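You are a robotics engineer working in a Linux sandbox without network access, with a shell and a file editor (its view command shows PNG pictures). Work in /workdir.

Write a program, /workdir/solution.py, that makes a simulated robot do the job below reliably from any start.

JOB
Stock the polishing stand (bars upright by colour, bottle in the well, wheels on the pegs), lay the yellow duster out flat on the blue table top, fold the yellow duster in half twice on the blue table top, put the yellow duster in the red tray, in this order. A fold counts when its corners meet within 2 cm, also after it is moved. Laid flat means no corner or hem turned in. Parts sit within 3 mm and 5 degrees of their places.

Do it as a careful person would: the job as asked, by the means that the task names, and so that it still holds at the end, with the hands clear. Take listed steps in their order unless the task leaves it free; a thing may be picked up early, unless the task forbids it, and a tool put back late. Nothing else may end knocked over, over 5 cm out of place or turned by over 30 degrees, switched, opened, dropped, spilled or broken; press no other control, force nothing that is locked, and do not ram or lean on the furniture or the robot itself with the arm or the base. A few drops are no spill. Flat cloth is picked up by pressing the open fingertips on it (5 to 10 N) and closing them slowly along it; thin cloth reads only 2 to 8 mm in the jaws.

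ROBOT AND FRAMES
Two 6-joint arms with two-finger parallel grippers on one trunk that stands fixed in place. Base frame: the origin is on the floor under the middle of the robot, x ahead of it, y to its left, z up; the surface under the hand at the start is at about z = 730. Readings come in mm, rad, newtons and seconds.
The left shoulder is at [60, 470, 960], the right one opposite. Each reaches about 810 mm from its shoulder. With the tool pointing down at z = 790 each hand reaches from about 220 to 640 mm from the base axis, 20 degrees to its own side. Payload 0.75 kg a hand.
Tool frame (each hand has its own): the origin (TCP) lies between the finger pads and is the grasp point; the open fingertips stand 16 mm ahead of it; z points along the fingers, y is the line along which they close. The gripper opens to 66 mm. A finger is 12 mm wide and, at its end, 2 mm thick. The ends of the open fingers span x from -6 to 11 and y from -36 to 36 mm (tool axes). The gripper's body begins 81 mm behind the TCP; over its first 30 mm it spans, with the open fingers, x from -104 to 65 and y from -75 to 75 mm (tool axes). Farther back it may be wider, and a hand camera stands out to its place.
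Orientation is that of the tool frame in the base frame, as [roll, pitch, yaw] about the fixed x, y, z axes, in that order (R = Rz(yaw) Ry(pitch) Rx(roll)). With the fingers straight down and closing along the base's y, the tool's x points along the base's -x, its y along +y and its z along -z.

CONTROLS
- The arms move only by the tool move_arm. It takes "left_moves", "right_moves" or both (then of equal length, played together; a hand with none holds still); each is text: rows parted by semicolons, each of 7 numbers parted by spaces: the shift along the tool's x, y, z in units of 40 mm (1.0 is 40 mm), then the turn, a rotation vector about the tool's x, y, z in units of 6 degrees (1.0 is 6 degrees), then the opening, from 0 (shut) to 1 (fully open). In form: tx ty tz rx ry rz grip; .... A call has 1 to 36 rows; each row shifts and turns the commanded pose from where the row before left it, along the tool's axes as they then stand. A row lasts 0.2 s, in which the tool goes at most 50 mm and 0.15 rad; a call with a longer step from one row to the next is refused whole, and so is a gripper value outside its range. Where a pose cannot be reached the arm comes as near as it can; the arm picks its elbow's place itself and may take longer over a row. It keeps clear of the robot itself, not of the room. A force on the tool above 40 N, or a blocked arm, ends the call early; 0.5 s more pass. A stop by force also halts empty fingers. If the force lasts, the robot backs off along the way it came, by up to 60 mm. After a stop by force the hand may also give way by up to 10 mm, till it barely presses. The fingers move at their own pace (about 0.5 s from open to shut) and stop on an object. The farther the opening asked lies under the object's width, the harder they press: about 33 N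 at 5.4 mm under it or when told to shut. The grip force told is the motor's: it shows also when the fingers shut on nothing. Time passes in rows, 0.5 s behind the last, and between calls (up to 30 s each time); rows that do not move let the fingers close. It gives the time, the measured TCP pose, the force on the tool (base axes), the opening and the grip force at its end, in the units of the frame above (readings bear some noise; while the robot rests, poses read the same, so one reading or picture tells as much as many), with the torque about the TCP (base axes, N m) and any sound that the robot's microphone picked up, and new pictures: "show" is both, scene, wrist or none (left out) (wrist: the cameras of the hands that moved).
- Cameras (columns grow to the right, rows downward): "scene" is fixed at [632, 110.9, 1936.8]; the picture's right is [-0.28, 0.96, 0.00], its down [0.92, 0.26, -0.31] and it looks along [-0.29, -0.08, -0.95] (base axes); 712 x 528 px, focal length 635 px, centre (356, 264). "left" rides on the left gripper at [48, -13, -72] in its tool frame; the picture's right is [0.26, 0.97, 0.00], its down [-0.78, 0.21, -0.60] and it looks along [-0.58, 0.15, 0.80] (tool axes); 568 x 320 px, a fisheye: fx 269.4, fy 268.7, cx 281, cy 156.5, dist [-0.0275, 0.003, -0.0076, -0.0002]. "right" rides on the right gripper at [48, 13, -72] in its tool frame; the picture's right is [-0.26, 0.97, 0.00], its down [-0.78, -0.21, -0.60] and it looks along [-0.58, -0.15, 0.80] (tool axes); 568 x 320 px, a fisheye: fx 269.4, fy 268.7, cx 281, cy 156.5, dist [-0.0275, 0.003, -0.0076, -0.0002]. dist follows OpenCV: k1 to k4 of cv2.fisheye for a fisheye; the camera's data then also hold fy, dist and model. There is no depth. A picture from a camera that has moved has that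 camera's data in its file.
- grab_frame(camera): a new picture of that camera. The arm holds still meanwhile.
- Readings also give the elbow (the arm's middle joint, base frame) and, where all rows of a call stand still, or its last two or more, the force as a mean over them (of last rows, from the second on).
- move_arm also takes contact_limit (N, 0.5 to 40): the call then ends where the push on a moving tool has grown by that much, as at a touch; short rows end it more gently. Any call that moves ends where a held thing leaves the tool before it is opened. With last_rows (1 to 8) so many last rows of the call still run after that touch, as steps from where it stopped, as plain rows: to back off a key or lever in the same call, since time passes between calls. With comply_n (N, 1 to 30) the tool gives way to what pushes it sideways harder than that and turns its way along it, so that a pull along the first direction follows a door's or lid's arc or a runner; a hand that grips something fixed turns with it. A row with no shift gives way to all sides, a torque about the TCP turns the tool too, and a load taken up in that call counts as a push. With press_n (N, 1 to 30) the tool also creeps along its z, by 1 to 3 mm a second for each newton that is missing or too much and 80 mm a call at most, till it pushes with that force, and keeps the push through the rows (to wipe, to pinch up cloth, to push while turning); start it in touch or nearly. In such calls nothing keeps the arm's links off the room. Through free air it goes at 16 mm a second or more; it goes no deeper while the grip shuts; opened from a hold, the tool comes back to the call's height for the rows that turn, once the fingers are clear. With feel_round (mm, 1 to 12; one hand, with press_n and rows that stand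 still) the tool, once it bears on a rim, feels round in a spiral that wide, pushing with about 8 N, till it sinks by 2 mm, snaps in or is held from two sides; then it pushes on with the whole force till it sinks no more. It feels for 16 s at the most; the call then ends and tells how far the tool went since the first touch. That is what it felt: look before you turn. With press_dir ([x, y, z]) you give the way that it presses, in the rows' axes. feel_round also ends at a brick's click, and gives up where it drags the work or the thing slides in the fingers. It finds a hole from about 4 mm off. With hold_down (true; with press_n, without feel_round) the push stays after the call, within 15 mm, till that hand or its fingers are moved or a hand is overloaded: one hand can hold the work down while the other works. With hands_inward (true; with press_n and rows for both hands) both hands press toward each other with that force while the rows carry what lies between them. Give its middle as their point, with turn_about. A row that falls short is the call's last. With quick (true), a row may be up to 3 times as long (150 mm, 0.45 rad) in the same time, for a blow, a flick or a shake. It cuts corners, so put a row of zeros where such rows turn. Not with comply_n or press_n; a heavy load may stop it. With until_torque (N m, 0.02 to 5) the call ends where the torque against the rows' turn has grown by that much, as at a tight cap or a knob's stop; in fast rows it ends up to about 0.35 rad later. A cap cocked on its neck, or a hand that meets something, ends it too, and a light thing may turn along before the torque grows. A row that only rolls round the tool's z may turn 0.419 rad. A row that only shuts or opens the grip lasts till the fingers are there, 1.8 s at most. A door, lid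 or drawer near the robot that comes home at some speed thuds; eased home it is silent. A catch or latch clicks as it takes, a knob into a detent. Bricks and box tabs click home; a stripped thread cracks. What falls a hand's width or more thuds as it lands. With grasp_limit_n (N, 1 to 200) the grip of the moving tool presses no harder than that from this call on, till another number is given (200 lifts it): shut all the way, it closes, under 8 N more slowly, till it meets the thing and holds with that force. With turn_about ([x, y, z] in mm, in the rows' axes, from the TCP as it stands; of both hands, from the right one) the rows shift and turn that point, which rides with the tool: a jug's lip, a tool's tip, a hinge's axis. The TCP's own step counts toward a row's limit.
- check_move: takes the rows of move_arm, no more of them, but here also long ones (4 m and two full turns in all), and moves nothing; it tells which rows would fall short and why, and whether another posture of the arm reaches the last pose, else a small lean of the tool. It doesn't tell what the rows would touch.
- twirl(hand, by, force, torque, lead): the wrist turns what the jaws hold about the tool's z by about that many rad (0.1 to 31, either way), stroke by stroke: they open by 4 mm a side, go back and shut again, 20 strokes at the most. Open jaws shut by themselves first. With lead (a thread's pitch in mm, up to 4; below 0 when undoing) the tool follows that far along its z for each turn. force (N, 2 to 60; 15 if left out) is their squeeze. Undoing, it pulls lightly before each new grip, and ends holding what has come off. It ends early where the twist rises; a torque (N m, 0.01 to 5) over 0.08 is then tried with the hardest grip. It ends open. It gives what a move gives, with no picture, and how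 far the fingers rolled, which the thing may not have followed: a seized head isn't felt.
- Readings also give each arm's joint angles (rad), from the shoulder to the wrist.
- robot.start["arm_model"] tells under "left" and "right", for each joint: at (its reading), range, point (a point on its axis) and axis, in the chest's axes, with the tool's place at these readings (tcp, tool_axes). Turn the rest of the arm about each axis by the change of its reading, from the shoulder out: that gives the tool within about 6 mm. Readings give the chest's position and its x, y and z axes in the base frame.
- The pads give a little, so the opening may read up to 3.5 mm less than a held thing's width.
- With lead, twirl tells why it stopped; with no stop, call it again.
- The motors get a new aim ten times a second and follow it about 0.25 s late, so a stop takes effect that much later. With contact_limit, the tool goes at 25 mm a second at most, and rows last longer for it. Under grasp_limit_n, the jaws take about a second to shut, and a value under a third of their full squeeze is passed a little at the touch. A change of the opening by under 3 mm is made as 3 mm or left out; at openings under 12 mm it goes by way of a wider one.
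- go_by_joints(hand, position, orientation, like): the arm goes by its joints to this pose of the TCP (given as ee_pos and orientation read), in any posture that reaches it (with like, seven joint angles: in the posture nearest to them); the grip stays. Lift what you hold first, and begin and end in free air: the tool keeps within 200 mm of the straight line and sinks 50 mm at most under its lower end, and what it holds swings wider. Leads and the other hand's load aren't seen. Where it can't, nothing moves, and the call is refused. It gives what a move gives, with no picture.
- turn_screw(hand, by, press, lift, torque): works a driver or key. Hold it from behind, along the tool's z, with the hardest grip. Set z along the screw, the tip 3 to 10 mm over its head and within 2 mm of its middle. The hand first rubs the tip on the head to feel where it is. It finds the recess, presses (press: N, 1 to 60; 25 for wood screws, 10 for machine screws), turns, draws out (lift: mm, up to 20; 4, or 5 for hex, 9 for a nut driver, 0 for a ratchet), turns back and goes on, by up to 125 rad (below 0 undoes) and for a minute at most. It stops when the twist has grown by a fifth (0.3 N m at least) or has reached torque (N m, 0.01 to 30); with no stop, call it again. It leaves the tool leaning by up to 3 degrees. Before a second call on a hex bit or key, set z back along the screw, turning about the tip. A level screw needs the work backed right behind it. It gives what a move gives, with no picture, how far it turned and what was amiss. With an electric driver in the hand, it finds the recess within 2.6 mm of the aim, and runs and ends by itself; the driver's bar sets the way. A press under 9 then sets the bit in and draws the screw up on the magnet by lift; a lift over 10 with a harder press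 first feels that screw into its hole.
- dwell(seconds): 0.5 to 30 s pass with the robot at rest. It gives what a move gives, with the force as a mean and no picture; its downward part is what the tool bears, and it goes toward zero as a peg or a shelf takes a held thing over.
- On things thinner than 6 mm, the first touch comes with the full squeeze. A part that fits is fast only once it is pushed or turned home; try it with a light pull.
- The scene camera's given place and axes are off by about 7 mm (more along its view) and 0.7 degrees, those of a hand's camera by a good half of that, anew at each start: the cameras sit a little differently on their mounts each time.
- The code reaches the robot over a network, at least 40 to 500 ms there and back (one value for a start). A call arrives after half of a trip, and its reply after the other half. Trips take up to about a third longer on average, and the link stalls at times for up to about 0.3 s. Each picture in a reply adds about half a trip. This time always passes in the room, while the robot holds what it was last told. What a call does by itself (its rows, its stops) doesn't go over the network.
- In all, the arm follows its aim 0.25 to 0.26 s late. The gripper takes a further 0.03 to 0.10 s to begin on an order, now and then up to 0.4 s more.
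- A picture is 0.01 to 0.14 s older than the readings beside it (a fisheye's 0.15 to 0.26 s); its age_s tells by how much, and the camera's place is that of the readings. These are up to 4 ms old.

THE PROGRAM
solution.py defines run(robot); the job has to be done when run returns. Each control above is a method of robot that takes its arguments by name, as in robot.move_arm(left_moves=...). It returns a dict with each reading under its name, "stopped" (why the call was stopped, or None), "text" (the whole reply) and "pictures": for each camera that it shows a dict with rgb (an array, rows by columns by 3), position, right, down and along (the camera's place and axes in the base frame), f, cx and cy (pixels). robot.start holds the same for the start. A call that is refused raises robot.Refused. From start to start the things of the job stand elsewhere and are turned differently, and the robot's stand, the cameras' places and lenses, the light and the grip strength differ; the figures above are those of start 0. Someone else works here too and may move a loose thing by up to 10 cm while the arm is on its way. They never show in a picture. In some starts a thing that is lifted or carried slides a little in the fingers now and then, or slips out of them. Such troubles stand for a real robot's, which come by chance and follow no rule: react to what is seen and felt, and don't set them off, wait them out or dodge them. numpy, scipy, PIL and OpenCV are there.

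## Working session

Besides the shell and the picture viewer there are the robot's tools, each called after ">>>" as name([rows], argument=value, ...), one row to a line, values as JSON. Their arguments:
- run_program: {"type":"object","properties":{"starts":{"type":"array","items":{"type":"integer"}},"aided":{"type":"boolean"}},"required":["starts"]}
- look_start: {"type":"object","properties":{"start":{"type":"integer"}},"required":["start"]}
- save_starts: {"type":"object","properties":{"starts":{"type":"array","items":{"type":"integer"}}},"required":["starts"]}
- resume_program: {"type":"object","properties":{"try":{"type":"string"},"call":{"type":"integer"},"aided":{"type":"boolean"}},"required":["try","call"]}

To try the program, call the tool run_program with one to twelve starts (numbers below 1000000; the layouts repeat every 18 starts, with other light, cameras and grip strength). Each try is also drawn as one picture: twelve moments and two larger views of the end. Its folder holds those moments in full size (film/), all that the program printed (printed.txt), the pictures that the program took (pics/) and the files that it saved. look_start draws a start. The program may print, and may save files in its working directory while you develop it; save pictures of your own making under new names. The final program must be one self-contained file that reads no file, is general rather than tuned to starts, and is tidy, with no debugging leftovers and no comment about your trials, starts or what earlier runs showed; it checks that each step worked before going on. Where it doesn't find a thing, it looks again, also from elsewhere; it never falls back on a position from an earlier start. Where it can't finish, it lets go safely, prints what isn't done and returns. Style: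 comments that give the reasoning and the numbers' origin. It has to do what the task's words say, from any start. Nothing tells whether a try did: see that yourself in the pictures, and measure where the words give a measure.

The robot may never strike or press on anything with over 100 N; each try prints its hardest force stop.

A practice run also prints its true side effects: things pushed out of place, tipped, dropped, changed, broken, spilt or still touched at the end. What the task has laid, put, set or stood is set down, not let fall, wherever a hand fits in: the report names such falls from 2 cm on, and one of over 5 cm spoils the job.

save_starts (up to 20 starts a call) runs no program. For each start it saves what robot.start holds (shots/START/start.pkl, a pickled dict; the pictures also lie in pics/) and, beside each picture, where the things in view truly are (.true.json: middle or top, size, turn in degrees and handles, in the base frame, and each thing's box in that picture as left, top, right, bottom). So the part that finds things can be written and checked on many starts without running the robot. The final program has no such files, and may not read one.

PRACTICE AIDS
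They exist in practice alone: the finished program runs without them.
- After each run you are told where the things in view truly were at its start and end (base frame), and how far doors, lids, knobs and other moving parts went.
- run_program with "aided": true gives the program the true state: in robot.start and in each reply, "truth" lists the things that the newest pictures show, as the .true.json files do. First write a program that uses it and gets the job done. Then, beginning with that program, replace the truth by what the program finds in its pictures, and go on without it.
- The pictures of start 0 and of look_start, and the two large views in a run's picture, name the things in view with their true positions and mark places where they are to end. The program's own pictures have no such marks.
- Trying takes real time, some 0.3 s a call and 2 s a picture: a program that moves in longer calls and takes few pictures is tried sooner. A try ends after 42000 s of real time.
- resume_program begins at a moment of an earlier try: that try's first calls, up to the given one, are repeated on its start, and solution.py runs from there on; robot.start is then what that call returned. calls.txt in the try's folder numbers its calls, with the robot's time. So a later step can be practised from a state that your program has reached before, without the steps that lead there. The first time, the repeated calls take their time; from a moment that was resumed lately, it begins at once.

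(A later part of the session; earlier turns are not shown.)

>>> run_program(starts=[180,181,183,184,186,187,188,190,192,193,194,197], aided=true)

```text
start 180: the program ran to its end; ended at 937 s after 361 calls; force stops 0; side effects: none; picture: runs/167_start180/film.png
truly, at the start (base frame, mm): compound bar middle [380.0, -221.0, 766.0], turned -118.0 degrees; compound bar middle [386.0, -277.0, 766.0], turned 44.0 degrees; compound bar middle [316.0, 28.0, 766.0], turned 109.0 degrees; felt wheel middle [332.0, -69.0, 739.0], turned 58.0 degrees; felt wheel middle [305.0, -216.0, 739.0], turned 76.0 degrees; felt wheel middle [303.0, -331.0, 739.0], turned 110.0 degrees; polish bottle middle [433.0, -381.0, 770.0], turned -48.0 degrees; yellow duster middle [505.0, 97.0, 750.0], its own corners [[527.0, 59.0, 731.0], [508.0, -37.0, 733.0], [458.0, 104.0, 799.0], [561.0, 197.0, 731.0]], 30% lying open; blue table top top [493.0, 80.0, 730.0], turned 90.0 degrees; red tray top [450.0, 375.0, 734.0], turned 90.0 degrees; red tray middle [450.0, 375.0, 742.0], turned -90.0 degrees
truly, at the end (base frame, mm): compound bar middle [562.0, -142.0, 774.0], turned -91.0 degrees; compound bar middle [562.0, -202.0, 774.0], turned 91.0 degrees; compound bar middle [563.0, -262.0, 774.0], turned 90.0 degrees; felt wheel middle [500.0, -230.0, 747.0], turned 10.0 degrees; felt wheel middle [500.0, -314.0, 747.0], turned 51.0 degrees; felt wheel middle [500.0, -145.0, 747.0], turned 90.0 degrees; polish bottle middle [559.0, -330.0, 778.0], turned -8.0 degrees; yellow duster middle [448.0, 364.0, 738.0], its own corners [[517.0, 303.0, 742.0], [512.0, 288.0, 738.0], [521.0, 291.0, 739.0], [519.0, 296.0, 737.0]], 26% lying open; blue table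 top top [493.0, 80.0, 730.0], turned 90.0 degrees; red tray top [448.0, 362.0, 734.0], turned 92.0 degrees; brown spares box left lid wing middle [332.0, -685.0, 731.0], turned to 0.0 degrees (shut 90.0, open 0.0); white tray middle [192.0, 682.0, 740.0], turned 0.0 degrees; brown spares box lid flap middle [428.0, -587.0, 731.0], turned to 0.0 degrees (shut 90.0, open 0.0); brown spares box lid middle [428.0, -688.0, 731.0], turned to 0.0 degrees (shut 90.0, open 0.0); brown spares box left back ear middle [322.0, -795.0, 731.0], turned to 0.0 degrees (shut 90.0, open 0.0); clothes brush middle [202.0, 870.0, 778.0], turned 14.0 degrees
truly, parts that move: brown spares box left lid wing turns from 90 (shut) to 0 (open) degrees: 0 at the start, 0 to 0 on the way, 0 at the end; brown spares box lid flap turns from 90 (shut) to 0 (open) degrees: 0 at the start, 0 to 0 on the way, 0 at the end; brown spares box lid turns from 90 (shut) to 0 (open) degrees: 0 at the start, 0 to 0 on the way, 0 at the end; brown spares box left back ear turns from 90 (shut) to 0 (open) degrees: 0 at the start, 0 to 0 on the way, 0 at the end; brown spares box right lid wing turns from 90 (shut) to 0 (open) degrees: 0 at the start, 0 to 0 on the way, 0 at the end; brown spares box back wall turns from 90 (shut) to 0 (open) degrees: -0 at the start, -0 to -0 on the way, -0 at the end; brown spares box left side turns from 90 (shut) to 0 (open) degrees: 0 at the start, 0 to 0 on the way, 0 at the end

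start 181: the program ran to its end; ended at 1318 s after 508 calls; force stops 0; side effects: none; picture: runs/167_start181/film.png
truly, at the start (base frame, mm): compound bar middle [346.0, -251.0, 766.0], turned -25.0 degrees; compound bar middle [393.0, -380.0, 766.0], turned -12.0 degrees; compound bar middle [450.0, -95.0, 766.0], turned 85.0 degrees; felt wheel middle [331.0, -138.0, 739.0], turned 109.0 degrees; felt wheel middle [269.0, -234.0, 739.0], turned -90.0 degrees; felt wheel middle [272.0, -318.0, 739.0], turned 6.0 degrees; polish bottle middle [459.0, -450.0, 770.0], turned 62.0 degrees; yellow duster middle [494.0, 43.0, 746.0], its own corners [[521.0, 17.0, 731.0], [486.0, -81.0, 769.0], [434.0, 42.0, 763.0], [547.0, 149.0, 731.0]], 29% lying open; blue table top top [442.0, 30.0, 730.0], turned 90.0 degrees; red tray top [400.0, 325.0, 734.0], turned 90.0 degrees; red tray middle [400.0, 325.0, 742.0], turned -90.0 degrees
truly, at the end (base frame, mm): compound bar middle [512.0, -192.0, 774.0], turned -91.0 degrees; compound bar middle [512.0, -252.0, 774.0], turned 89.0 degrees; compound bar middle [512.0, -312.0, 774.0], turned 90.0 degrees; felt wheel middle [451.0, -364.0, 747.0], turned 72.0 degrees; felt wheel middle [450.0, -196.0, 747.0], turned -90.0 degrees; felt wheel middle [451.0, -280.0, 747.0], turned 10.0 degrees; polish bottle middle [511.0, -380.0, 778.0], turned 110.0 degrees; yellow duster middle [356.0, 38.0, 738.0], its own corners [[263.0, 163.0, 755.0], [264.0, -98.0, 752.0], [522.0, -22.0, 731.0], [326.0, 165.0, 751.0]], 59% lying open; blue table top top [442.0, 30.0, 730.0], turned 90.0 degrees; red tray top [405.0, 330.0, 734.0], turned 90.0 degrees; brown spares box left lid wing middle [282.0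, -735.0, 731.0], turned to 0.0 degrees (shut 90.0, open 0.0); brown spares box lid flap middle [378.0, -637.0, 731.0], turned to 0.0 degrees (shut 90.0, open 0.0); white tray middle [142.0, 632.0, 740.0], turned 0.0 degrees; brown spares box lid middle [378.0, -738.0, 731.0], turned to 0.0 degrees (shut 90.0, open 0.0); clothes brush middle [152.0, 820.0, 778.0], turned 14.0 degrees; brown spares box left back ear middle [272.0, -845.0, 731.0], turned to 0.0 degrees (shut 90.0, open 0.0)
truly, parts that move: brown spares box left lid wing turns from 90 (shut) to 0 (open) degrees: 0 at the start, 0 to 0 on the way, 0 at the end; brown spares box lid flap turns from 90 (shut) to 0 (open) degrees: 0 at the start, 0 to 0 on the way, 0 at the end; brown spares box lid turns from 90 (shut) to 0 (open) degrees: 0 at the start, 0 to 0 on the way, 0 at the end; brown spares box right lid wing turns from 90 (shut) to 0 (open) degrees: 0 at the start, 0 to 0 on the way, 0 at the end; brown spares box left back ear turns from 90 (shut) to 0 (open) degrees: 0 at the start, 0 to 0 on the way, 0 at the end; brown spares box back wall turns from 90 (shut) to 0 (open) degrees: -0 at the start, -0 to -0 on the way, -0 at the end
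The duster came out untidy, and is spread anew.

start 183: the program ran to its end; ended at 1355 s after 510 calls; force stops 1, the hardest at 50 N; side effects: none; picture: runs/167_start183/film.png
truly, at the start (base frame, mm): compound bar middle [408.0, 40.0, 766.0], turned 84.0 degrees; compound bar middle [397.0, -142.0, 766.0], turned -137.0 degrees; compound bar middle [400.0, 148.0, 766.0], turned -72.0 degrees; felt wheel middle [334.0, 77.0, 739.0], turned -100.0 degrees; felt wheel middle [392.0, -36.0, 739.0], turned 82.0 degrees; felt wheel middle [315.0, -138.0, 739.0], turned 66.0 degrees; polish bottle middle [335.0, -211.0, 770.0], turned -3.0 degrees; yellow duster middle [527.0, 267.0, 745.0], its own corners [[549.0, 229.0, 731.0], [515.0, 124.0, 733.0], [478.0, 260.0, 764.0], [602.0, 371.0, 731.0]], 30% lying open; blue table top top [492.0, 230.0, 730.0], turned 90.0 degrees; red tray top [450.0, 525.0, 734.0], turned 90.0 degrees; red tray middle [450.0, 525.0, 742.0], turned -90.0 degrees
truly, at the end (base frame, mm): compound bar middle [562.0, 8.0, 774.0], turned 91.0 degrees; compound bar middle [562.0, -51.0, 774.0], turned 92.0 degrees; compound bar middle [562.0, -112.0, 774.0], turned -90.0 degrees; felt wheel middle [500.0, 4.0, 747.0], turned -135.0 degrees; felt wheel middle [500.0, -79.0, 747.0], turned 37.0 degrees; felt wheel middle [500.0, -164.0, 747.0], turned 29.0 degrees; polish bottle middle [561.0, -179.0, 778.0], turned 1.0 degrees; yellow duster middle [414.0, 214.0, 735.0], its own corners [[286.0, 280.0, 741.0], [526.0, 331.0, 734.0], [557.0, 81.0, 731.0], [284.0, 91.0, 735.0]], 75% lying open; blue table top top [492.0, 230.0, 730.0], turned 90.0 degrees; red tray top [450.0, 525.0, 734.0], turned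 90.0 degrees; brown spares box left back ear middle [322.0, -645.0, 731.0], turned to 0.0 degrees (shut 90.0, open 0.0); brown spares box left lid wing middle [332.0, -535.0, 731.0], turned to 0.0 degrees (shut 90.0, open 0.0); brown spares box left side middle [322.0, -757.0, 731.0], turned to 0.0 degrees (shut 90.0, open 0.0); brown spares box back wall middle [428.0, -645.0, 731.0], turned to -0.0 degrees (shut 90.0, open 0.0); red tray middle [450.0, 525.0, 742.0], turned -90.0 degrees; brown spares box lid middle [428.0, -538.0, 731.0], turned to 0.0 degrees (shut 90.0, open 0.0)
truly, parts that move: brown spares box left back ear turns from 90 (shut) to 0 (open) degrees: 0 at the start, 0 to 0 on the way, 0 at the end; brown spares box left lid wing turns from 90 (shut) to 0 (open) degrees: 0 at the start, 0 to 0 on the way, 0 at the end; brown spares box left side turns from 90 (shut) to 0 (open) degrees: 0 at the start, 0 to 0 on the way, 0 at the end; brown spares box back wall turns from 90 (shut) to 0 (open) degrees: -0 at the start, -0 to -0 on the way, -0 at the end; brown spares box lid turns from 90 (shut) to 0 (open) degrees: 0 at the start, 0 to 0 on the way, 0 at the end; brown spares box lid flap turns from 90 (shut) to 0 (open) degrees: 0 at the start, 0 to 0 on the way, 0 at the end; brown spares box right lid wing turns from 90 (shut) to 0 (open) degrees: 0 at the start, 0 to 0 on the way, 0 at the end

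start 184: the program ran to its end; ended at 1474 s after 531 calls; force stops 0; side effects: none; picture: runs/167_start184/film.png
truly, at the start (base frame, mm): compound bar middle [313.0, -194.0, 766.0], turned -53.0 degrees; compound bar middle [411.0, -243.0, 766.0], turned 65.0 degrees; compound bar middle [345.0, 22.0, 766.0], turned -35.0 degrees; felt wheel middle [321.0, -43.0, 739.0], turned -92.0 degrees; felt wheel middle [394.0, -142.0, 739.0], turned 127.0 degrees; felt wheel middle [308.0, -267.0, 739.0], turned -152.0 degrees; polish bottle middle [435.0, -299.0, 770.0], turned -135.0 degrees; yellow duster middle [404.0, 155.0, 745.0], its own corners [[432.0, 129.0, 731.0], [417.0, 13.0, 736.0], [339.0, 176.0, 763.0], [452.0, 263.0, 731.0]], 30% lying open; blue table top top [493.0, 130.0, 730.0], turned 90.0 degrees; red tray top [450.0, 425.0, 734.0], turned 90.0 degrees; red tray middle [450.0, 425.0, 742.0], turned -90.0 degrees
truly, at the end (base frame, mm): compound bar middle [563.0, -92.0, 774.0], turned 90.0 degrees; compound bar middle [563.0, -152.0, 774.0], turned -90.0 degrees; compound bar middle [562.0, -212.0, 774.0], turned -89.0 degrees; felt wheel middle [500.0, -96.0, 747.0], turned -128.0 degrees; felt wheel middle [500.0, -179.0, 747.0], turned 99.0 degrees; felt wheel middle [500.0, -264.0, 747.0], turned 179.0 degrees; polish bottle middle [561.0, -280.0, 778.0], turned -105.0 degrees; yellow duster middle [440.0, 139.0, 737.0], its own corners [[408.0, 70.0, 731.0], [603.0, 263.0, 732.0], [430.0, 83.0, 740.0], [267.0, 65.0, 731.0]], 57% lying open; blue table top top [493.0, 130.0, 730.0], turned 90.0 degrees; red tray top [451.0, 434.0, 734.0], turned 88.0 degrees; brown spares box left lid wing middle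 [332.0, -635.0, 731.0], turned to 0.0 degrees (shut 90.0, open 0.0); brown spares box left back ear middle [322.0, -745.0, 731.0], turned to 0.0 degrees (shut 90.0, open 0.0); white tray middle [192.0, 732.0, 740.0], turned 0.0 degrees; brown spares box lid middle [428.0, -638.0, 731.0], turned to 0.0 degrees (shut 90.0, open 0.0); brown spares box lid flap middle [428.0, -537.0, 731.0], turned to 0.0 degrees (shut 90.0, open 0.0); brown spares box back wall middle [428.0, -745.0, 731.0], turned to -0.0 degrees (shut 90.0, open 0.0)
truly, parts that move: brown spares box left lid wing turns from 90 (shut) to 0 (open) degrees: 0 at the start, 0 to 0 on the way, 0 at the end; brown spares box left back ear turns from 90 (shut) to 0 (open) degrees: 0 at the start, 0 to 0 on the way, 0 at the end; brown spares box lid turns from 90 (shut) to 0 (open) degrees: 0 at the start, 0 to 0 on the way, 0 at the end; brown spares box lid flap turns from 90 (shut) to 0 (open) degrees: 0 at the start, 0 to 0 on the way, 0 at the end; brown spares box back wall turns from 90 (shut) to 0 (open) degrees: -0 at the start, -0 to -0 on the way, -0 at the end; brown spares box right lid wing turns from 90 (shut) to 0 (open) degrees: 0 at the start, 0 to 0 on the way, 0 at the end; brown spares box left side turns from 90 (shut) to 0 (open) degrees: 0 at the start, 0 to 0 on the way, 0 at the end
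The duster came out untidy, and is spread anew.

start 186: the program ran to its end; ended at 1046 s after 405 calls; force stops 0; side effects: none; picture: runs/167_start186/film.png
truly, at the start (base frame, mm): compound bar middle [270.0, -117.0, 766.0], turned 112.0 degrees; compound bar middle [383.0, -218.0, 766.0], turned -3.0 degrees; compound bar middle [321.0, 54.0, 766.0], turned -34.0 degrees; felt wheel middle [253.0, 27.0, 739.0], turned -88.0 degrees; felt wheel middle [256.0, -198.0, 739.0], turned 69.0 degrees; felt wheel middle [274.0, -278.0, 739.0], turned 18.0 degrees; polish bottle middle [344.0, -303.0, 770.0], turned 123.0 degrees; yellow duster middle [466.0, 169.0, 747.0], its own corners [[489.0, 139.0, 731.0], [419.0, 60.0, 762.0], [417.0, 203.0, 785.0], [535.0, 276.0, 731.0]], 24% lying open; blue table top top [442.0, 130.0, 730.0], turned 90.0 degrees; red tray top [400.0, 425.0, 734.0], turned 90.0 degrees; red tray middle [400.0, 425.0, 742.0], turned -90.0 degrees
truly, at the end (base frame, mm): compound bar middle [512.0, -92.0, 774.0], turned 90.0 degrees; compound bar middle [513.0, -152.0, 774.0], turned 90.0 degrees; compound bar middle [513.0, -212.0, 774.0], turned 90.0 degrees; felt wheel middle [450.0, -264.0, 747.0], turned -84.0 degrees; felt wheel middle [450.0, -180.0, 747.0], turned 44.0 degrees; felt wheel middle [450.0, -96.0, 747.0], turned -55.0 degrees; polish bottle middle [511.0, -280.0, 778.0], turned 173.0 degrees; yellow duster middle [396.0, 435.0, 738.0], its own corners [[463.0, 361.0, 738.0], [461.0, 367.0, 735.0], [466.0, 366.0, 740.0], [464.0, 361.0, 740.0]], 27% lying open; blue table top top [442.0, 130.0, 730.0], turned 90.0 degrees; red tray top [400.0, 430.0, 734.0], turned 89.0 degrees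; brown spares box left lid wing middle [282.0, -635.0, 731.0], turned to 0.0 degrees (shut 90.0, open 0.0); brown spares box lid middle [378.0, -638.0, 731.0], turned to 0.0 degrees (shut 90.0, open 0.0); brown spares box left back ear middle [272.0, -745.0, 731.0], turned to 0.0 degrees (shut 90.0, open 0.0); brown spares box lid flap middle [378.0, -536.0, 731.0], turned to 0.0 degrees (shut 90.0, open 0.0); brown spares box back wall middle [378.0, -745.0, 731.0], turned to -0.0 degrees (shut 90.0, open 0.0); white tray middle [142.0, 732.0, 740.0], turned 0.0 degrees
truly, parts that move: brown spares box left lid wing turns from 90 (shut) to 0 (open) degrees: 0 at the start, 0 to 0 on the way, 0 at the end; brown spares box lid turns from 90 (shut) to 0 (open) degrees: 0 at the start, 0 to 0 on the way, 0 at the end; brown spares box left back ear turns from 90 (shut) to 0 (open) degrees: 0 at the start, 0 to 0 on the way, 0 at the end; brown spares box lid flap turns from 90 (shut) to 0 (open) degrees: 0 at the start, 0 to 0 on the way, 0 at the end; brown spares box back wall turns from 90 (shut) to 0 (open) degrees: -0 at the start, -0 to -0 on the way, -0 at the end; brown spares box right lid wing turns from 90 (shut) to 0 (open) degrees: 0 at the start, 0 to 0 on the way, 0 at the end; brown spares box left side turns from 90 (shut) to 0 (open) degrees: 0 at the start, 0 to 0 on the way, 0 at the end; brown spares box right back ear turns from 90 (shut) to 0 (open) degrees: 0 at the start, 0 to 0 on the way, 0 at the end

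start 187: the program ran to its end; ended at 1021 s after 413 calls; force stops 0; side effects: none; picture: runs/167_start187/film.png
truly, at the start (base frame, mm): compound bar middle [200.0, -67.0, 766.0], turned -53.0 degrees; compound bar middle [324.0, -287.0, 766.0], turned -116.0 degrees; compound bar middle [327.0, -80.0, 766.0], turned -99.0 degrees; felt wheel middle [246.0, 30.0, 739.0], turned -53.0 degrees; felt wheel middle [318.0, -196.0, 739.0], turned 88.0 degrees; felt wheel middle [236.0, -333.0, 739.0], turned 119.0 degrees; polish bottle middle [335.0, -372.0, 770.0], turned 44.0 degrees; yellow duster middle [428.0, 96.0, 746.0], its own corners [[445.0, 62.0, 731.0], [417.0, -46.0, 733.0], [407.0, 166.0, 766.0], [493.0, 189.0, 731.0]], 31% lying open; blue table top top [393.0, 80.0, 730.0], turned 90.0 degrees; red tray top [350.0, 375.0, 734.0], turned 90.0 degrees; brown spares box lid flap middle [328.0, -587.0, 731.0], turned to 0.0 degrees (shut 90.0, open 0.0); brown spares box right lid wing middle [424.0, -685.0, 731.0], turned to 0.0 degrees (shut 90.0, open 0.0); red tray middle [350.0, 375.0, 742.0], turned -90.0 degrees; brown spares box lid middle [328.0, -688.0, 731.0], turned to 0.0 degrees (shut 90.0, open 0.0); brown spares box right back ear middle [434.0, -795.0, 731.0], turned to 0.0 degrees (shut 90.0, open 0.0); brown spares box left lid wing middle [232.0, -685.0, 731.0], turned to 0.0 degrees (shut 90.0, open 0.0)
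truly, at the end (base frame, mm): compound bar middle [463.0, -142.0, 774.0], turned -90.0 degrees; compound bar middle [462.0, -203.0, 774.0], turned -89.0 degrees; compound bar middle [463.0, -262.0, 774.0], turned -90.0 degrees; felt wheel middle [400.0, -229.0, 747.0], turned -49.0 degrees; felt wheel middle [400.0, -314.0, 747.0], turned 64.0 degrees; felt wheel middle [400.0, -146.0, 747.0], turned -105.0 degrees; polish bottle middle [461.0, -329.0, 778.0], turned 73.0 degrees; yellow duster middle [348.0, 371.0, 738.0], its own corners [[420.0, 305.0, 745.0], [402.0, 307.0, 748.0], [415.0, 305.0, 758.0], [416.0, 307.0, 739.0]], 26% lying open; blue table top top [393.0, 80.0, 730.0], turned 90.0 degrees; red tray top [349.0, 377.0, 734.0], turned 90.0 degrees; brown spares box left lid wing middle [232.0, -685.0, 731.0], turned to 0.0 degrees (shut 90.0, open 0.0); brown spares box lid flap middle [328.0, -587.0, 731.0], turned to 0.0 degrees (shut 90.0, open 0.0); brown spares box lid middle [328.0, -688.0, 731.0], turned to 0.0 degrees (shut 90.0, open 0.0); brown spares box right lid wing middle [424.0, -685.0, 731.0], turned to 0.0 degrees (shut 90.0, open 0.0); brown spares box back wall middle [328.0, -795.0, 731.0], turned to -0.0 degrees (shut 90.0, open 0.0); brown spares box left back ear middle [222.0, -795.0, 731.0], turned to 0.0 degrees (shut 90.0, open 0.0)
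truly, parts that move: brown spares box lid flap turns from 90 (shut) to 0 (open) degrees: 0 at the start, 0 to 0 on the way, 0 at the end; brown spares box right lid wing turns from 90 (shut) to 0 (open) degrees: 0 at the start, 0 to 0 on the way, 0 at the end; brown spares box lid turns from 90 (shut) to 0 (open) degrees: 0 at the start, 0 to 0 on the way, 0 at the end; brown spares box right back ear turns from 90 (shut) to 0 (open) degrees: 0 at the start, 0 to 0 on the way, 0 at the end; brown spares box left lid wing turns from 90 (shut) to 0 (open) degrees: 0 at the start, 0 to 0 on the way, 0 at the end; brown spares box left back ear turns from 90 (shut) to 0 (open) degrees: 0 at the start, 0 to 0 on the way, 0 at the end; brown spares box back wall turns from 90 (shut) to 0 (open) degrees: -0 at the start, -0 to -0 on the way, -0 at the end

start 188: the program ran to its end; ended at 914 s after 411 calls; force stops 0; side effects: none; picture: runs/167_start188/film.png
truly, at the start (base frame, mm): compound bar middle [299.0, -40.0, 766.0], turned -81.0 degrees; compound bar middle [442.0, -165.0, 766.0], turned 36.0 degrees; compound bar middle [427.0, -28.0, 766.0], turned -56.0 degrees; felt wheel middle [317.0, 35.0, 739.0], turned 20.0 degrees; felt wheel middle [316.0, -105.0, 739.0], turned 102.0 degrees; felt wheel middle [308.0, -229.0, 739.0], turned 75.0 degrees; polish bottle middle [445.0, -232.0, 770.0], turned 38.0 degrees; yellow duster middle [459.0, 188.0, 746.0], its own corners [[466.0, 164.0, 731.0], [401.0, 98.0, 770.0], [427.0, 219.0, 760.0], [536.0, 281.0, 731.0]], 31% lying open; blue table top top [492.0, 180.0, 730.0], turned 90.0 degrees; red tray top [450.0, 475.0, 734.0], turned 90.0 degrees; red tray middle [450.0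, 475.0, 742.0], turned -90.0 degrees
truly, at the end (base frame, mm): compound bar middle [563.0, -41.0, 774.0], turned 90.0 degrees; compound bar middle [562.0, -102.0, 774.0], turned -90.0 degrees; compound bar middle [562.0, -162.0, 774.0], turned -89.0 degrees; felt wheel middle [500.0, -129.0, 747.0], turned -22.0 degrees; felt wheel middle [500.0, -45.0, 747.0], turned 76.0 degrees; felt wheel middle [500.0, -214.0, 747.0], turned 54.0 degrees; polish bottle middle [561.0, -230.0, 778.0], turned 47.0 degrees; yellow duster middle [444.0, 480.0, 738.0], its own corners [[512.0, 406.0, 738.0], [451.0, 478.0, 739.0], [512.0, 409.0, 735.0], [513.0, 409.0, 736.0]], 26% lying open; blue table top top [492.0, 180.0, 730.0], turned 90.0 degrees; red tray top [450.0, 477.0, 734.0], turned 90.0 degrees; brown spares box left lid wing middle [332.0, -585.0, 731.0], turned to 0.0 degrees (shut 90.0, open 0.0); brown spares box left back ear middle [322.0, -695.0, 731.0], turned to 0.0 degrees (shut 90.0, open 0.0); brown spares box lid middle [428.0, -588.0, 731.0], turned to 0.0 degrees (shut 90.0, open 0.0); brown spares box back wall middle [428.0, -695.0, 731.0], turned to -0.0 degrees (shut 90.0, open 0.0); white tray middle [192.0, 782.0, 740.0], turned 0.0 degrees; brown spares box left side middle [322.0, -807.0, 731.0], turned to 0.0 degrees (shut 90.0, open 0.0)
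truly, parts that move: brown spares box left back ear turns from 90 (shut) to 0 (open) degrees: 0 at the start, 0 to 0 on the way, 0 at the end; brown spares box left lid wing turns from 90 (shut) to 0 (open) degrees: 0 at the start, 0 to 0 on the way, 0 at the end; brown spares box lid turns from 90 (shut) to 0 (open) degrees: 0 at the start, 0 to 0 on the way, 0 at the end; brown spares box back wall turns from 90 (shut) to 0 (open) degrees: -0 at the start, -0 to -0 on the way, -0 at the end; brown spares box left side turns from 90 (shut) to 0 (open) degrees: 0 at the start, 0 to 0 on the way, 0 at the end; brown spares box lid flap turns from 90 (shut) to 0 (open) degrees: 0 at the start, 0 to 0 on the way, 0 at the end; brown spares box right lid wing turns from 90 (shut) to 0 (open) degrees: 0 at the start, 0 to 0 on the way, 0 at the end

start 190: the program ran to its end; ended at 1293 s after 493 calls; force stops 0; side effects: none; picture: runs/167_start190/film.png
truly, at the start (base frame, mm): compound bar middle [349.0, -170.0, 766.0], turned 67.0 degrees; compound bar middle [390.0, -274.0, 766.0], turned -53.0 degrees; compound bar middle [391.0, -39.0, 766.0], turned -106.0 degrees; felt wheel middle [259.0, -108.0, 739.0], turned 2.0 degrees; felt wheel middle [256.0, -188.0, 739.0], turned 94.0 degrees; felt wheel middle [317.0, -275.0, 739.0], turned 72.0 degrees; polish bottle middle [299.0, -360.0, 770.0], turned -42.0 degrees; yellow duster middle [465.0, 96.0, 748.0], its own corners [[476.0, 79.0, 731.0], [472.0, -24.0, 731.0], [410.0, 76.0, 790.0], [486.0, 240.0, 731.0]], 27% lying open; blue table top top [442.0, 80.0, 730.0], turned 90.0 degrees; red tray top [400.0, 375.0, 734.0], turned 90.0 degrees; red tray middle [400.0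, 375.0, 742.0], turned -90.0 degrees
truly, at the end (base frame, mm): compound bar middle [513.0, -142.0, 774.0], turned 90.0 degrees; compound bar middle [512.0, -202.0, 774.0], turned 90.0 degrees; compound bar middle [513.0, -262.0, 774.0], turned -90.0 degrees; felt wheel middle [450.0, -146.0, 747.0], turned -20.0 degrees; felt wheel middle [450.0, -230.0, 747.0], turned 79.0 degrees; felt wheel middle [451.0, -314.0, 747.0], turned 52.0 degrees; polish bottle middle [510.0, -330.0, 778.0], turned -24.0 degrees; yellow duster middle [415.0, 55.0, 735.0], its own corners [[561.0, 157.0, 733.0], [336.0, 84.0, 732.0], [273.0, -84.0, 731.0], [559.0, -68.0, 740.0]], 79% lying open; blue table top top [442.0, 80.0, 730.0], turned 90.0 degrees; red tray top [402.0, 384.0, 734.0], turned 89.0 degrees; brown spares box left lid wing middle [282.0, -685.0, 731.0], turned to 0.0 degrees (shut 90.0, open 0.0); brown spares box lid flap middle [378.0, -587.0, 731.0], turned to 0.0 degrees (shut 90.0, open 0.0); brown spares box lid middle [378.0, -688.0, 731.0], turned to 0.0 degrees (shut 90.0, open 0.0); white tray middle [142.0, 682.0, 740.0], turned 0.0 degrees; brown spares box left back ear middle [272.0, -795.0, 731.0], turned to 0.0 degrees (shut 90.0, open 0.0); brown spares box back wall middle [378.0, -795.0, 731.0], turned to -0.0 degrees (shut 90.0, open 0.0)
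truly, parts that move: brown spares box left lid wing turns from 90 (shut) to 0 (open) degrees: 0 at the start, 0 to 0 on the way, 0 at the end; brown spares box lid turns from 90 (shut) to 0 (open) degrees: 0 at the start, 0 to 0 on the way, 0 at the end; brown spares box lid flap turns from 90 (shut) to 0 (open) degrees: 0 at the start, 0 to 0 on the way, 0 at the end; brown spares box left back ear turns from 90 (shut) to 0 (open) degrees: 0 at the start, 0 to 0 on the way, 0 at the end; brown spares box back wall turns from 90 (shut) to 0 (open) degrees: -0 at the start, -0 to -0 on the way, -0 at the end; brown spares box right lid wing turns from 90 (shut) to 0 (open) degrees: 0 at the start, 0 to 0 on the way, 0 at the end; brown spares box right back ear turns from 90 (shut) to 0 (open) degrees: 0 at the start, 0 to 0 on the way, 0 at the end
The duster came out untidy, and is spread anew.

start 192: the program ran to its end; ended at 1233 s after 444 calls; force stops 0; side effects: duster tray was pushed out of place; picture: runs/167_start192/film.png
truly, at the start (base frame, mm): compound bar middle [317.0, -146.0, 766.0], turned -97.0 degrees; compound bar middle [318.0, -277.0, 766.0], turned -119.0 degrees; compound bar middle [337.0, -81.0, 766.0], turned 106.0 degrees; felt wheel middle [254.0, -140.0, 739.0], turned -4.0 degrees; felt wheel middle [236.0, -265.0, 739.0], turned 100.0 degrees; felt wheel middle [296.0, -342.0, 739.0], turned 86.0 degrees; polish bottle middle [274.0, -411.0, 770.0], turned 124.0 degrees; yellow duster middle [437.0, 42.0, 744.0], its own corners [[463.0, 10.0, 731.0], [443.0, -96.0, 733.0], [366.0, 31.0, 746.0], [494.0, 162.0, 731.0]], 28% lying open; blue table top top [392.0, 30.0, 730.0], turned 90.0 degrees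; red tray top [350.0, 325.0, 734.0], turned 90.0 degrees; red tray middle [350.0, 325.0, 742.0], turned -90.0 degrees
truly, at the end (base frame, mm): compound bar middle [462.0, -192.0, 774.0], turned -90.0 degrees; compound bar middle [462.0, -251.0, 774.0], turned -89.0 degrees; compound bar middle [461.0, -312.0, 774.0], turned 90.0 degrees; felt wheel middle [400.0, -364.0, 747.0], turned 140.0 degrees; felt wheel middle [401.0, -280.0, 747.0], turned -109.0 degrees; felt wheel middle [400.0, -196.0, 747.0], turned 68.0 degrees; polish bottle middle [460.0, -380.0, 778.0], turned 159.0 degrees; yellow duster middle [420.0, -57.0, 739.0], its own corners [[283.0, 83.0, 732.0], [558.0, 69.0, 735.0], [484.0, -144.0, 745.0], [282.0, -195.0, 736.0]], 83% lying open; blue table top top [392.0, 30.0, 730.0], turned 90.0 degrees; red tray top [516.0, 150.0, 734.0], turned -20.0 degrees; brown spares box lid flap middle [328.0, -636.0, 731.0], turned to 0.0 degrees (shut 90.0, open 0.0); brown spares box left lid wing middle [232.0, -735.0, 731.0], turned to 0.0 degrees (shut 90.0, open 0.0); brown spares box lid middle [328.0, -738.0, 731.0], turned to 0.0 degrees (shut 90.0, open 0.0); brown spares box right lid wing middle [425.0, -735.0, 731.0], turned to 0.0 degrees (shut 90.0, open 0.0); brown spares box back wall middle [328.0, -845.0, 731.0], turned to -0.0 degrees (shut 90.0, open 0.0); brown spares box left back ear middle [222.0, -845.0, 731.0], turned to 0.0 degrees (shut 90.0, open 0.0)
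truly, parts that move: brown spares box lid flap turns from 90 (shut) to 0 (open) degrees: 0 at the start, 0 to 0 on the way, 0 at the end; brown spares box left lid wing turns from 90 (shut) to 0 (open) degrees: 0 at the start, 0 to 0 on the way, 0 at the end; brown spares box lid turns from 90 (shut) to 0 (open) degrees: 0 at the start, 0 to 0 on the way, 0 at the end; brown spares box right lid wing turns from 90 (shut) to 0 (open) degrees: 0 at the start, 0 to 0 on the way, 0 at the end; brown spares box back wall turns from 90 (shut) to 0 (open) degrees: -0 at the start, -0 to -0 on the way, -0 at the end; brown spares box right back ear turns from 90 (shut) to 0 (open) degrees: 0 at the start, 0 to 0 on the way, 0 at the end; brown spares box left side turns from 90 (shut) to 0 (open) degrees: 0 at the start, 0 to 0 on the way, 0 at the end; brown spares box left back ear turns from 90 (shut) to 0 (open) degrees: 0 at the start, 0 to 0 on the way, 0 at the end
The duster came out untidy, and is spread anew.

start 193: the program ran to its end; ended at 820 s after 323 calls; force stops 0; side effects: none; picture: runs/167_start193/film.png
truly, at the start (base frame, mm): compound bar middle [331.0, -152.0, 766.0], turned -89.0 degrees; compound bar middle [346.0, -207.0, 766.0], turned 66.0 degrees; compound bar middle [370.0, -64.0, 766.0], turned -139.0 degrees; felt wheel middle [334.0, 11.0, 739.0], turned -6.0 degrees; felt wheel middle [254.0, -54.0, 739.0], turned 64.0 degrees; felt wheel middle [299.0, -312.0, 739.0], turned -128.0 degrees; polish bottle middle [408.0, -325.0, 770.0], turned 42.0 degrees; yellow duster middle [420.0, 159.0, 748.0], its own corners [[432.0, 133.0, 731.0], [394.0, 35.0, 732.0], [372.0, 189.0, 760.0], [495.0, 254.0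, 731.0]], 32% lying open; blue table top top [442.0, 130.0, 730.0], turned 90.0 degrees; red tray top [400.0, 425.0, 734.0], turned 90.0 degrees; red tray middle [400.0, 425.0, 742.0], turned -90.0 degrees
truly, at the end (base frame, mm): compound bar middle [511.0, -93.0, 774.0], turned -90.0 degrees; compound bar middle [511.0, -153.0, 774.0], turned 90.0 degrees; compound bar middle [513.0, -211.0, 774.0], turned -90.0 degrees; felt wheel middle [450.0, -180.0, 747.0], turned -53.0 degrees; felt wheel middle [450.0, -96.0, 747.0], turned -97.0 degrees; felt wheel middle [450.0, -264.0, 747.0], turned -143.0 degrees; polish bottle middle [509.0, -280.0, 778.0], turned 75.0 degrees; yellow duster middle [396.0, 432.0, 738.0], its own corners [[463.0, 361.0, 735.0], [464.0, 358.0, 736.0], [462.0, 354.0, 739.0], [459.0, 365.0, 741.0]], 27% lying open; blue table top top [442.0, 130.0, 730.0], turned 90.0 degrees; red tray top [400.0, 431.0, 734.0], turned 90.0 degrees; brown spares box left lid wing middle [282.0, -635.0, 731.0], turned to 0.0 degrees (shut 90.0, open 0.0); brown spares box lid middle [378.0, -638.0, 731.0], turned to 0.0 degrees (shut 90.0, open 0.0); brown spares box left back ear middle [272.0, -745.0, 731.0], turned to 0.0 degrees (shut 90.0, open 0.0); brown spares box lid flap middle [378.0, -537.0, 731.0], turned to 0.0 degrees (shut 90.0, open 0.0); brown spares box back wall middle [378.0, -745.0, 731.0], turned to -0.0 degrees (shut 90.0, open 0.0); white tray middle [142.0, 732.0, 740.0], turned 0.0 degrees
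truly, parts that move: brown spares box left lid wing turns from 90 (shut) to 0 (open) degrees: 0 at the start, 0 to 0 on the way, 0 at the end; brown spares box lid turns from 90 (shut) to 0 (open) degrees: 0 at the start, 0 to 0 on the way, 0 at the end; brown spares box left back ear turns from 90 (shut) to 0 (open) degrees: 0 at the start, 0 to 0 on the way, 0 at the end; brown spares box lid flap turns from 90 (shut) to 0 (open) degrees: 0 at the start, 0 to 0 on the way, 0 at the end; brown spares box back wall turns from 90 (shut) to 0 (open) degrees: -0 at the start, -0 to -0 on the way, -0 at the end; brown spares box right lid wing turns from 90 (shut) to 0 (open) degrees: 0 at the start, 0 to 0 on the way, 0 at the end

start 194: the program ran to its end; ended at 1312 s after 489 calls; force stops 0; side effects: none; picture: runs/167_start194/film.png
truly, at the start (base frame, mm): compound bar middle [445.0, 33.0, 766.0], turned 137.0 degrees; compound bar middle [444.0, -128.0, 766.0], turned -6.0 degrees; compound bar middle [417.0, -54.0, 766.0], turned -107.0 degrees; felt wheel middle [330.0, 157.0, 739.0], turned -156.0 degrees; felt wheel middle [351.0, -107.0, 739.0], turned -137.0 degrees; felt wheel middle [327.0, -242.0, 739.0], turned 165.0 degrees; polish bottle middle [398.0, -195.0, 770.0], turned 3.0 degrees; yellow duster middle [512.0, 187.0, 750.0], its own corners [[528.0, 154.0, 734.0], [502.0, 55.0, 733.0], [471.0, 215.0, 771.0], [568.0, 287.0, 731.0]], 30% lying open; blue table top top [492.0, 180.0, 730.0], turned 90.0 degrees; red tray top [450.0, 475.0, 734.0], turned 90.0 degrees; red tray middle [450.0, 475.0, 742.0], turned -90.0 degrees
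truly, at the end (base frame, mm): compound bar middle [563.0, -42.0, 774.0], turned 91.0 degrees; compound bar middle [563.0, -102.0, 774.0], turned 90.0 degrees; compound bar middle [562.0, -162.0, 774.0], turned -88.0 degrees; felt wheel middle [500.0, -46.0, 747.0], turned 173.0 degrees; felt wheel middle [500.0, -214.0, 747.0], turned 180.0 degrees; felt wheel middle [500.0, -130.0, 747.0], turned 133.0 degrees; polish bottle middle [561.0, -229.0, 778.0], turned 25.0 degrees; yellow duster middle [423.0, 165.0, 737.0], its own corners [[275.0, 243.0, 745.0], [491.0, 231.0, 733.0], [537.0, 11.0, 731.0], [295.0, 100.0, 731.0]], 66% lying open; blue table top top [492.0, 180.0, 730.0], turned 90.0 degrees; red tray top [450.0, 475.0, 734.0], turned 90.0 degrees; brown spares box left lid wing middle [332.0, -585.0, 731.0], turned to 0.0 degrees (shut 90.0, open 0.0); brown spares box left back ear middle [322.0, -695.0, 731.0], turned to 0.0 degrees (shut 90.0, open 0.0); white tray middle [192.0, 782.0, 740.0], turned 0.0 degrees; brown spares box lid middle [428.0, -588.0, 731.0], turned to 0.0 degrees (shut 90.0, open 0.0); brown spares box back wall middle [428.0, -695.0, 731.0], turned to -0.0 degrees (shut 90.0, open 0.0); brown spares box left side middle [322.0, -807.0, 731.0], turned to 0.0 degrees (shut 90.0, open 0.0)
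truly, parts that move: brown spares box left back ear turns from 90 (shut) to 0 (open) degrees: 0 at the start, 0 to 0 on the way, 0 at the end; brown spares box left lid wing turns from 90 (shut) to 0 (open) degrees: 0 at the start, 0 to 0 on the way, 0 at the end; brown spares box lid turns from 90 (shut) to 0 (open) degrees: 0 at the start, 0 to 0 on the way, 0 at the end; brown spares box back wall turns from 90 (shut) to 0 (open) degrees: -0 at the start, -0 to -0 on the way, -0 at the end; brown spares box left side turns from 90 (shut) to 0 (open) degrees: 0 at the start, 0 to 0 on the way, 0 at the end; brown spares box lid flap turns from 90 (shut) to 0 (open) degrees: 0 at the start, 0 to 0 on the way, 0 at the end; brown spares box right lid wing turns from 90 (shut) to 0 (open) degrees: 0 at the start, 0 to 0 on the way, 0 at the end

start 197: the program ran to its end; ended at 1428 s after 520 calls; force stops 1, the hardest at 50 N; side effects: none; picture: runs/167_start197/film.png
truly, at the start (base frame, mm): compound bar middle [407.0, -51.0, 766.0], turned -80.0 degrees; compound bar middle [421.0, -119.0, 766.0], turned -76.0 degrees; compound bar middle [377.0, 6.0, 766.0], turned -104.0 degrees; felt wheel middle [392.0, 130.0, 739.0], turned 67.0 degrees; felt wheel middle [311.0, -42.0, 739.0], turned -116.0 degrees; felt wheel middle [343.0, -187.0, 739.0], turned 129.0 degrees; polish bottle middle [435.0, -208.0, 770.0], turned -18.0 degrees; yellow duster middle [508.0, 230.0, 747.0], its own corners [[535.0, 212.0, 731.0], [530.0, 92.0, 731.0], [436.0, 222.0, 767.0], [556.0, 347.0, 731.0]], 30% lying open; blue table top top [492.0, 230.0, 730.0], turned 90.0 degrees; red tray top [450.0, 525.0, 734.0], turned 90.0 degrees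; red tray middle [450.0, 525.0, 742.0], turned -90.0 degrees
truly, at the end (base frame, mm): compound bar middle [563.0, 8.0, 774.0], turned -90.0 degrees; compound bar middle [563.0, -51.0, 774.0], turned -89.0 degrees; compound bar middle [563.0, -111.0, 774.0], turned -90.0 degrees; felt wheel middle [500.0, -79.0, 747.0], turned 27.0 degrees; felt wheel middle [500.0, -164.0, 747.0], turned -163.0 degrees; felt wheel middle [500.0, 5.0, 747.0], turned -70.0 degrees; polish bottle middle [560.0, -179.0, 778.0], turned -7.0 degrees; yellow duster middle [471.0, 242.0, 738.0], its own corners [[597.0, 386.0, 731.0], [416.0, 220.0, 733.0], [306.0, 159.0, 731.0], [430.0, 234.0, 751.0]], 34% lying open; blue table top top [492.0, 230.0, 730.0], turned 90.0 degrees; red tray top [450.0, 525.0, 734.0], turned 90.0 degrees; brown spares box left back ear middle [322.0, -645.0, 731.0], turned to 0.0 degrees (shut 90.0, open 0.0); brown spares box left lid wing middle [332.0, -535.0, 731.0], turned to 0.0 degrees (shut 90.0, open 0.0); brown spares box left side middle [322.0, -757.0, 731.0], turned to 0.0 degrees (shut 90.0, open 0.0); brown spares box back wall middle [428.0, -645.0, 731.0], turned to -0.0 degrees (shut 90.0, open 0.0); brown spares box lid middle [428.0, -538.0, 731.0], turned to 0.0 degrees (shut 90.0, open 0.0); brown spares box middle [428.0, -757.0, 731.0], turned 0.0 degrees
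truly, parts that move: brown spares box left back ear turns from 90 (shut) to 0 (open) degrees: 0 at the start, 0 to 0 on the way, 0 at the end; brown spares box left lid wing turns from 90 (shut) to 0 (open) degrees: 0 at the start, 0 to 0 on the way, 0 at the end; brown spares box left side turns from 90 (shut) to 0 (open) degrees: 0 at the start, 0 to 0 on the way, 0 at the end; brown spares box back wall turns from 90 (shut) to 0 (open) degrees: -0 at the start, -0 to -0 on the way, -0 at the end; brown spares box lid turns from 90 (shut) to 0 (open) degrees: 0 at the start, 0 to 0 on the way, 0 at the end; brown spares box lid flap turns from 90 (shut) to 0 (open) degrees: 0 at the start, 0 to 0 on the way, 0 at the end; brown spares box right lid wing turns from 90 (shut) to 0 (open) degrees: 0 at the start, 0 to 0 on the way, 0 at the end
```

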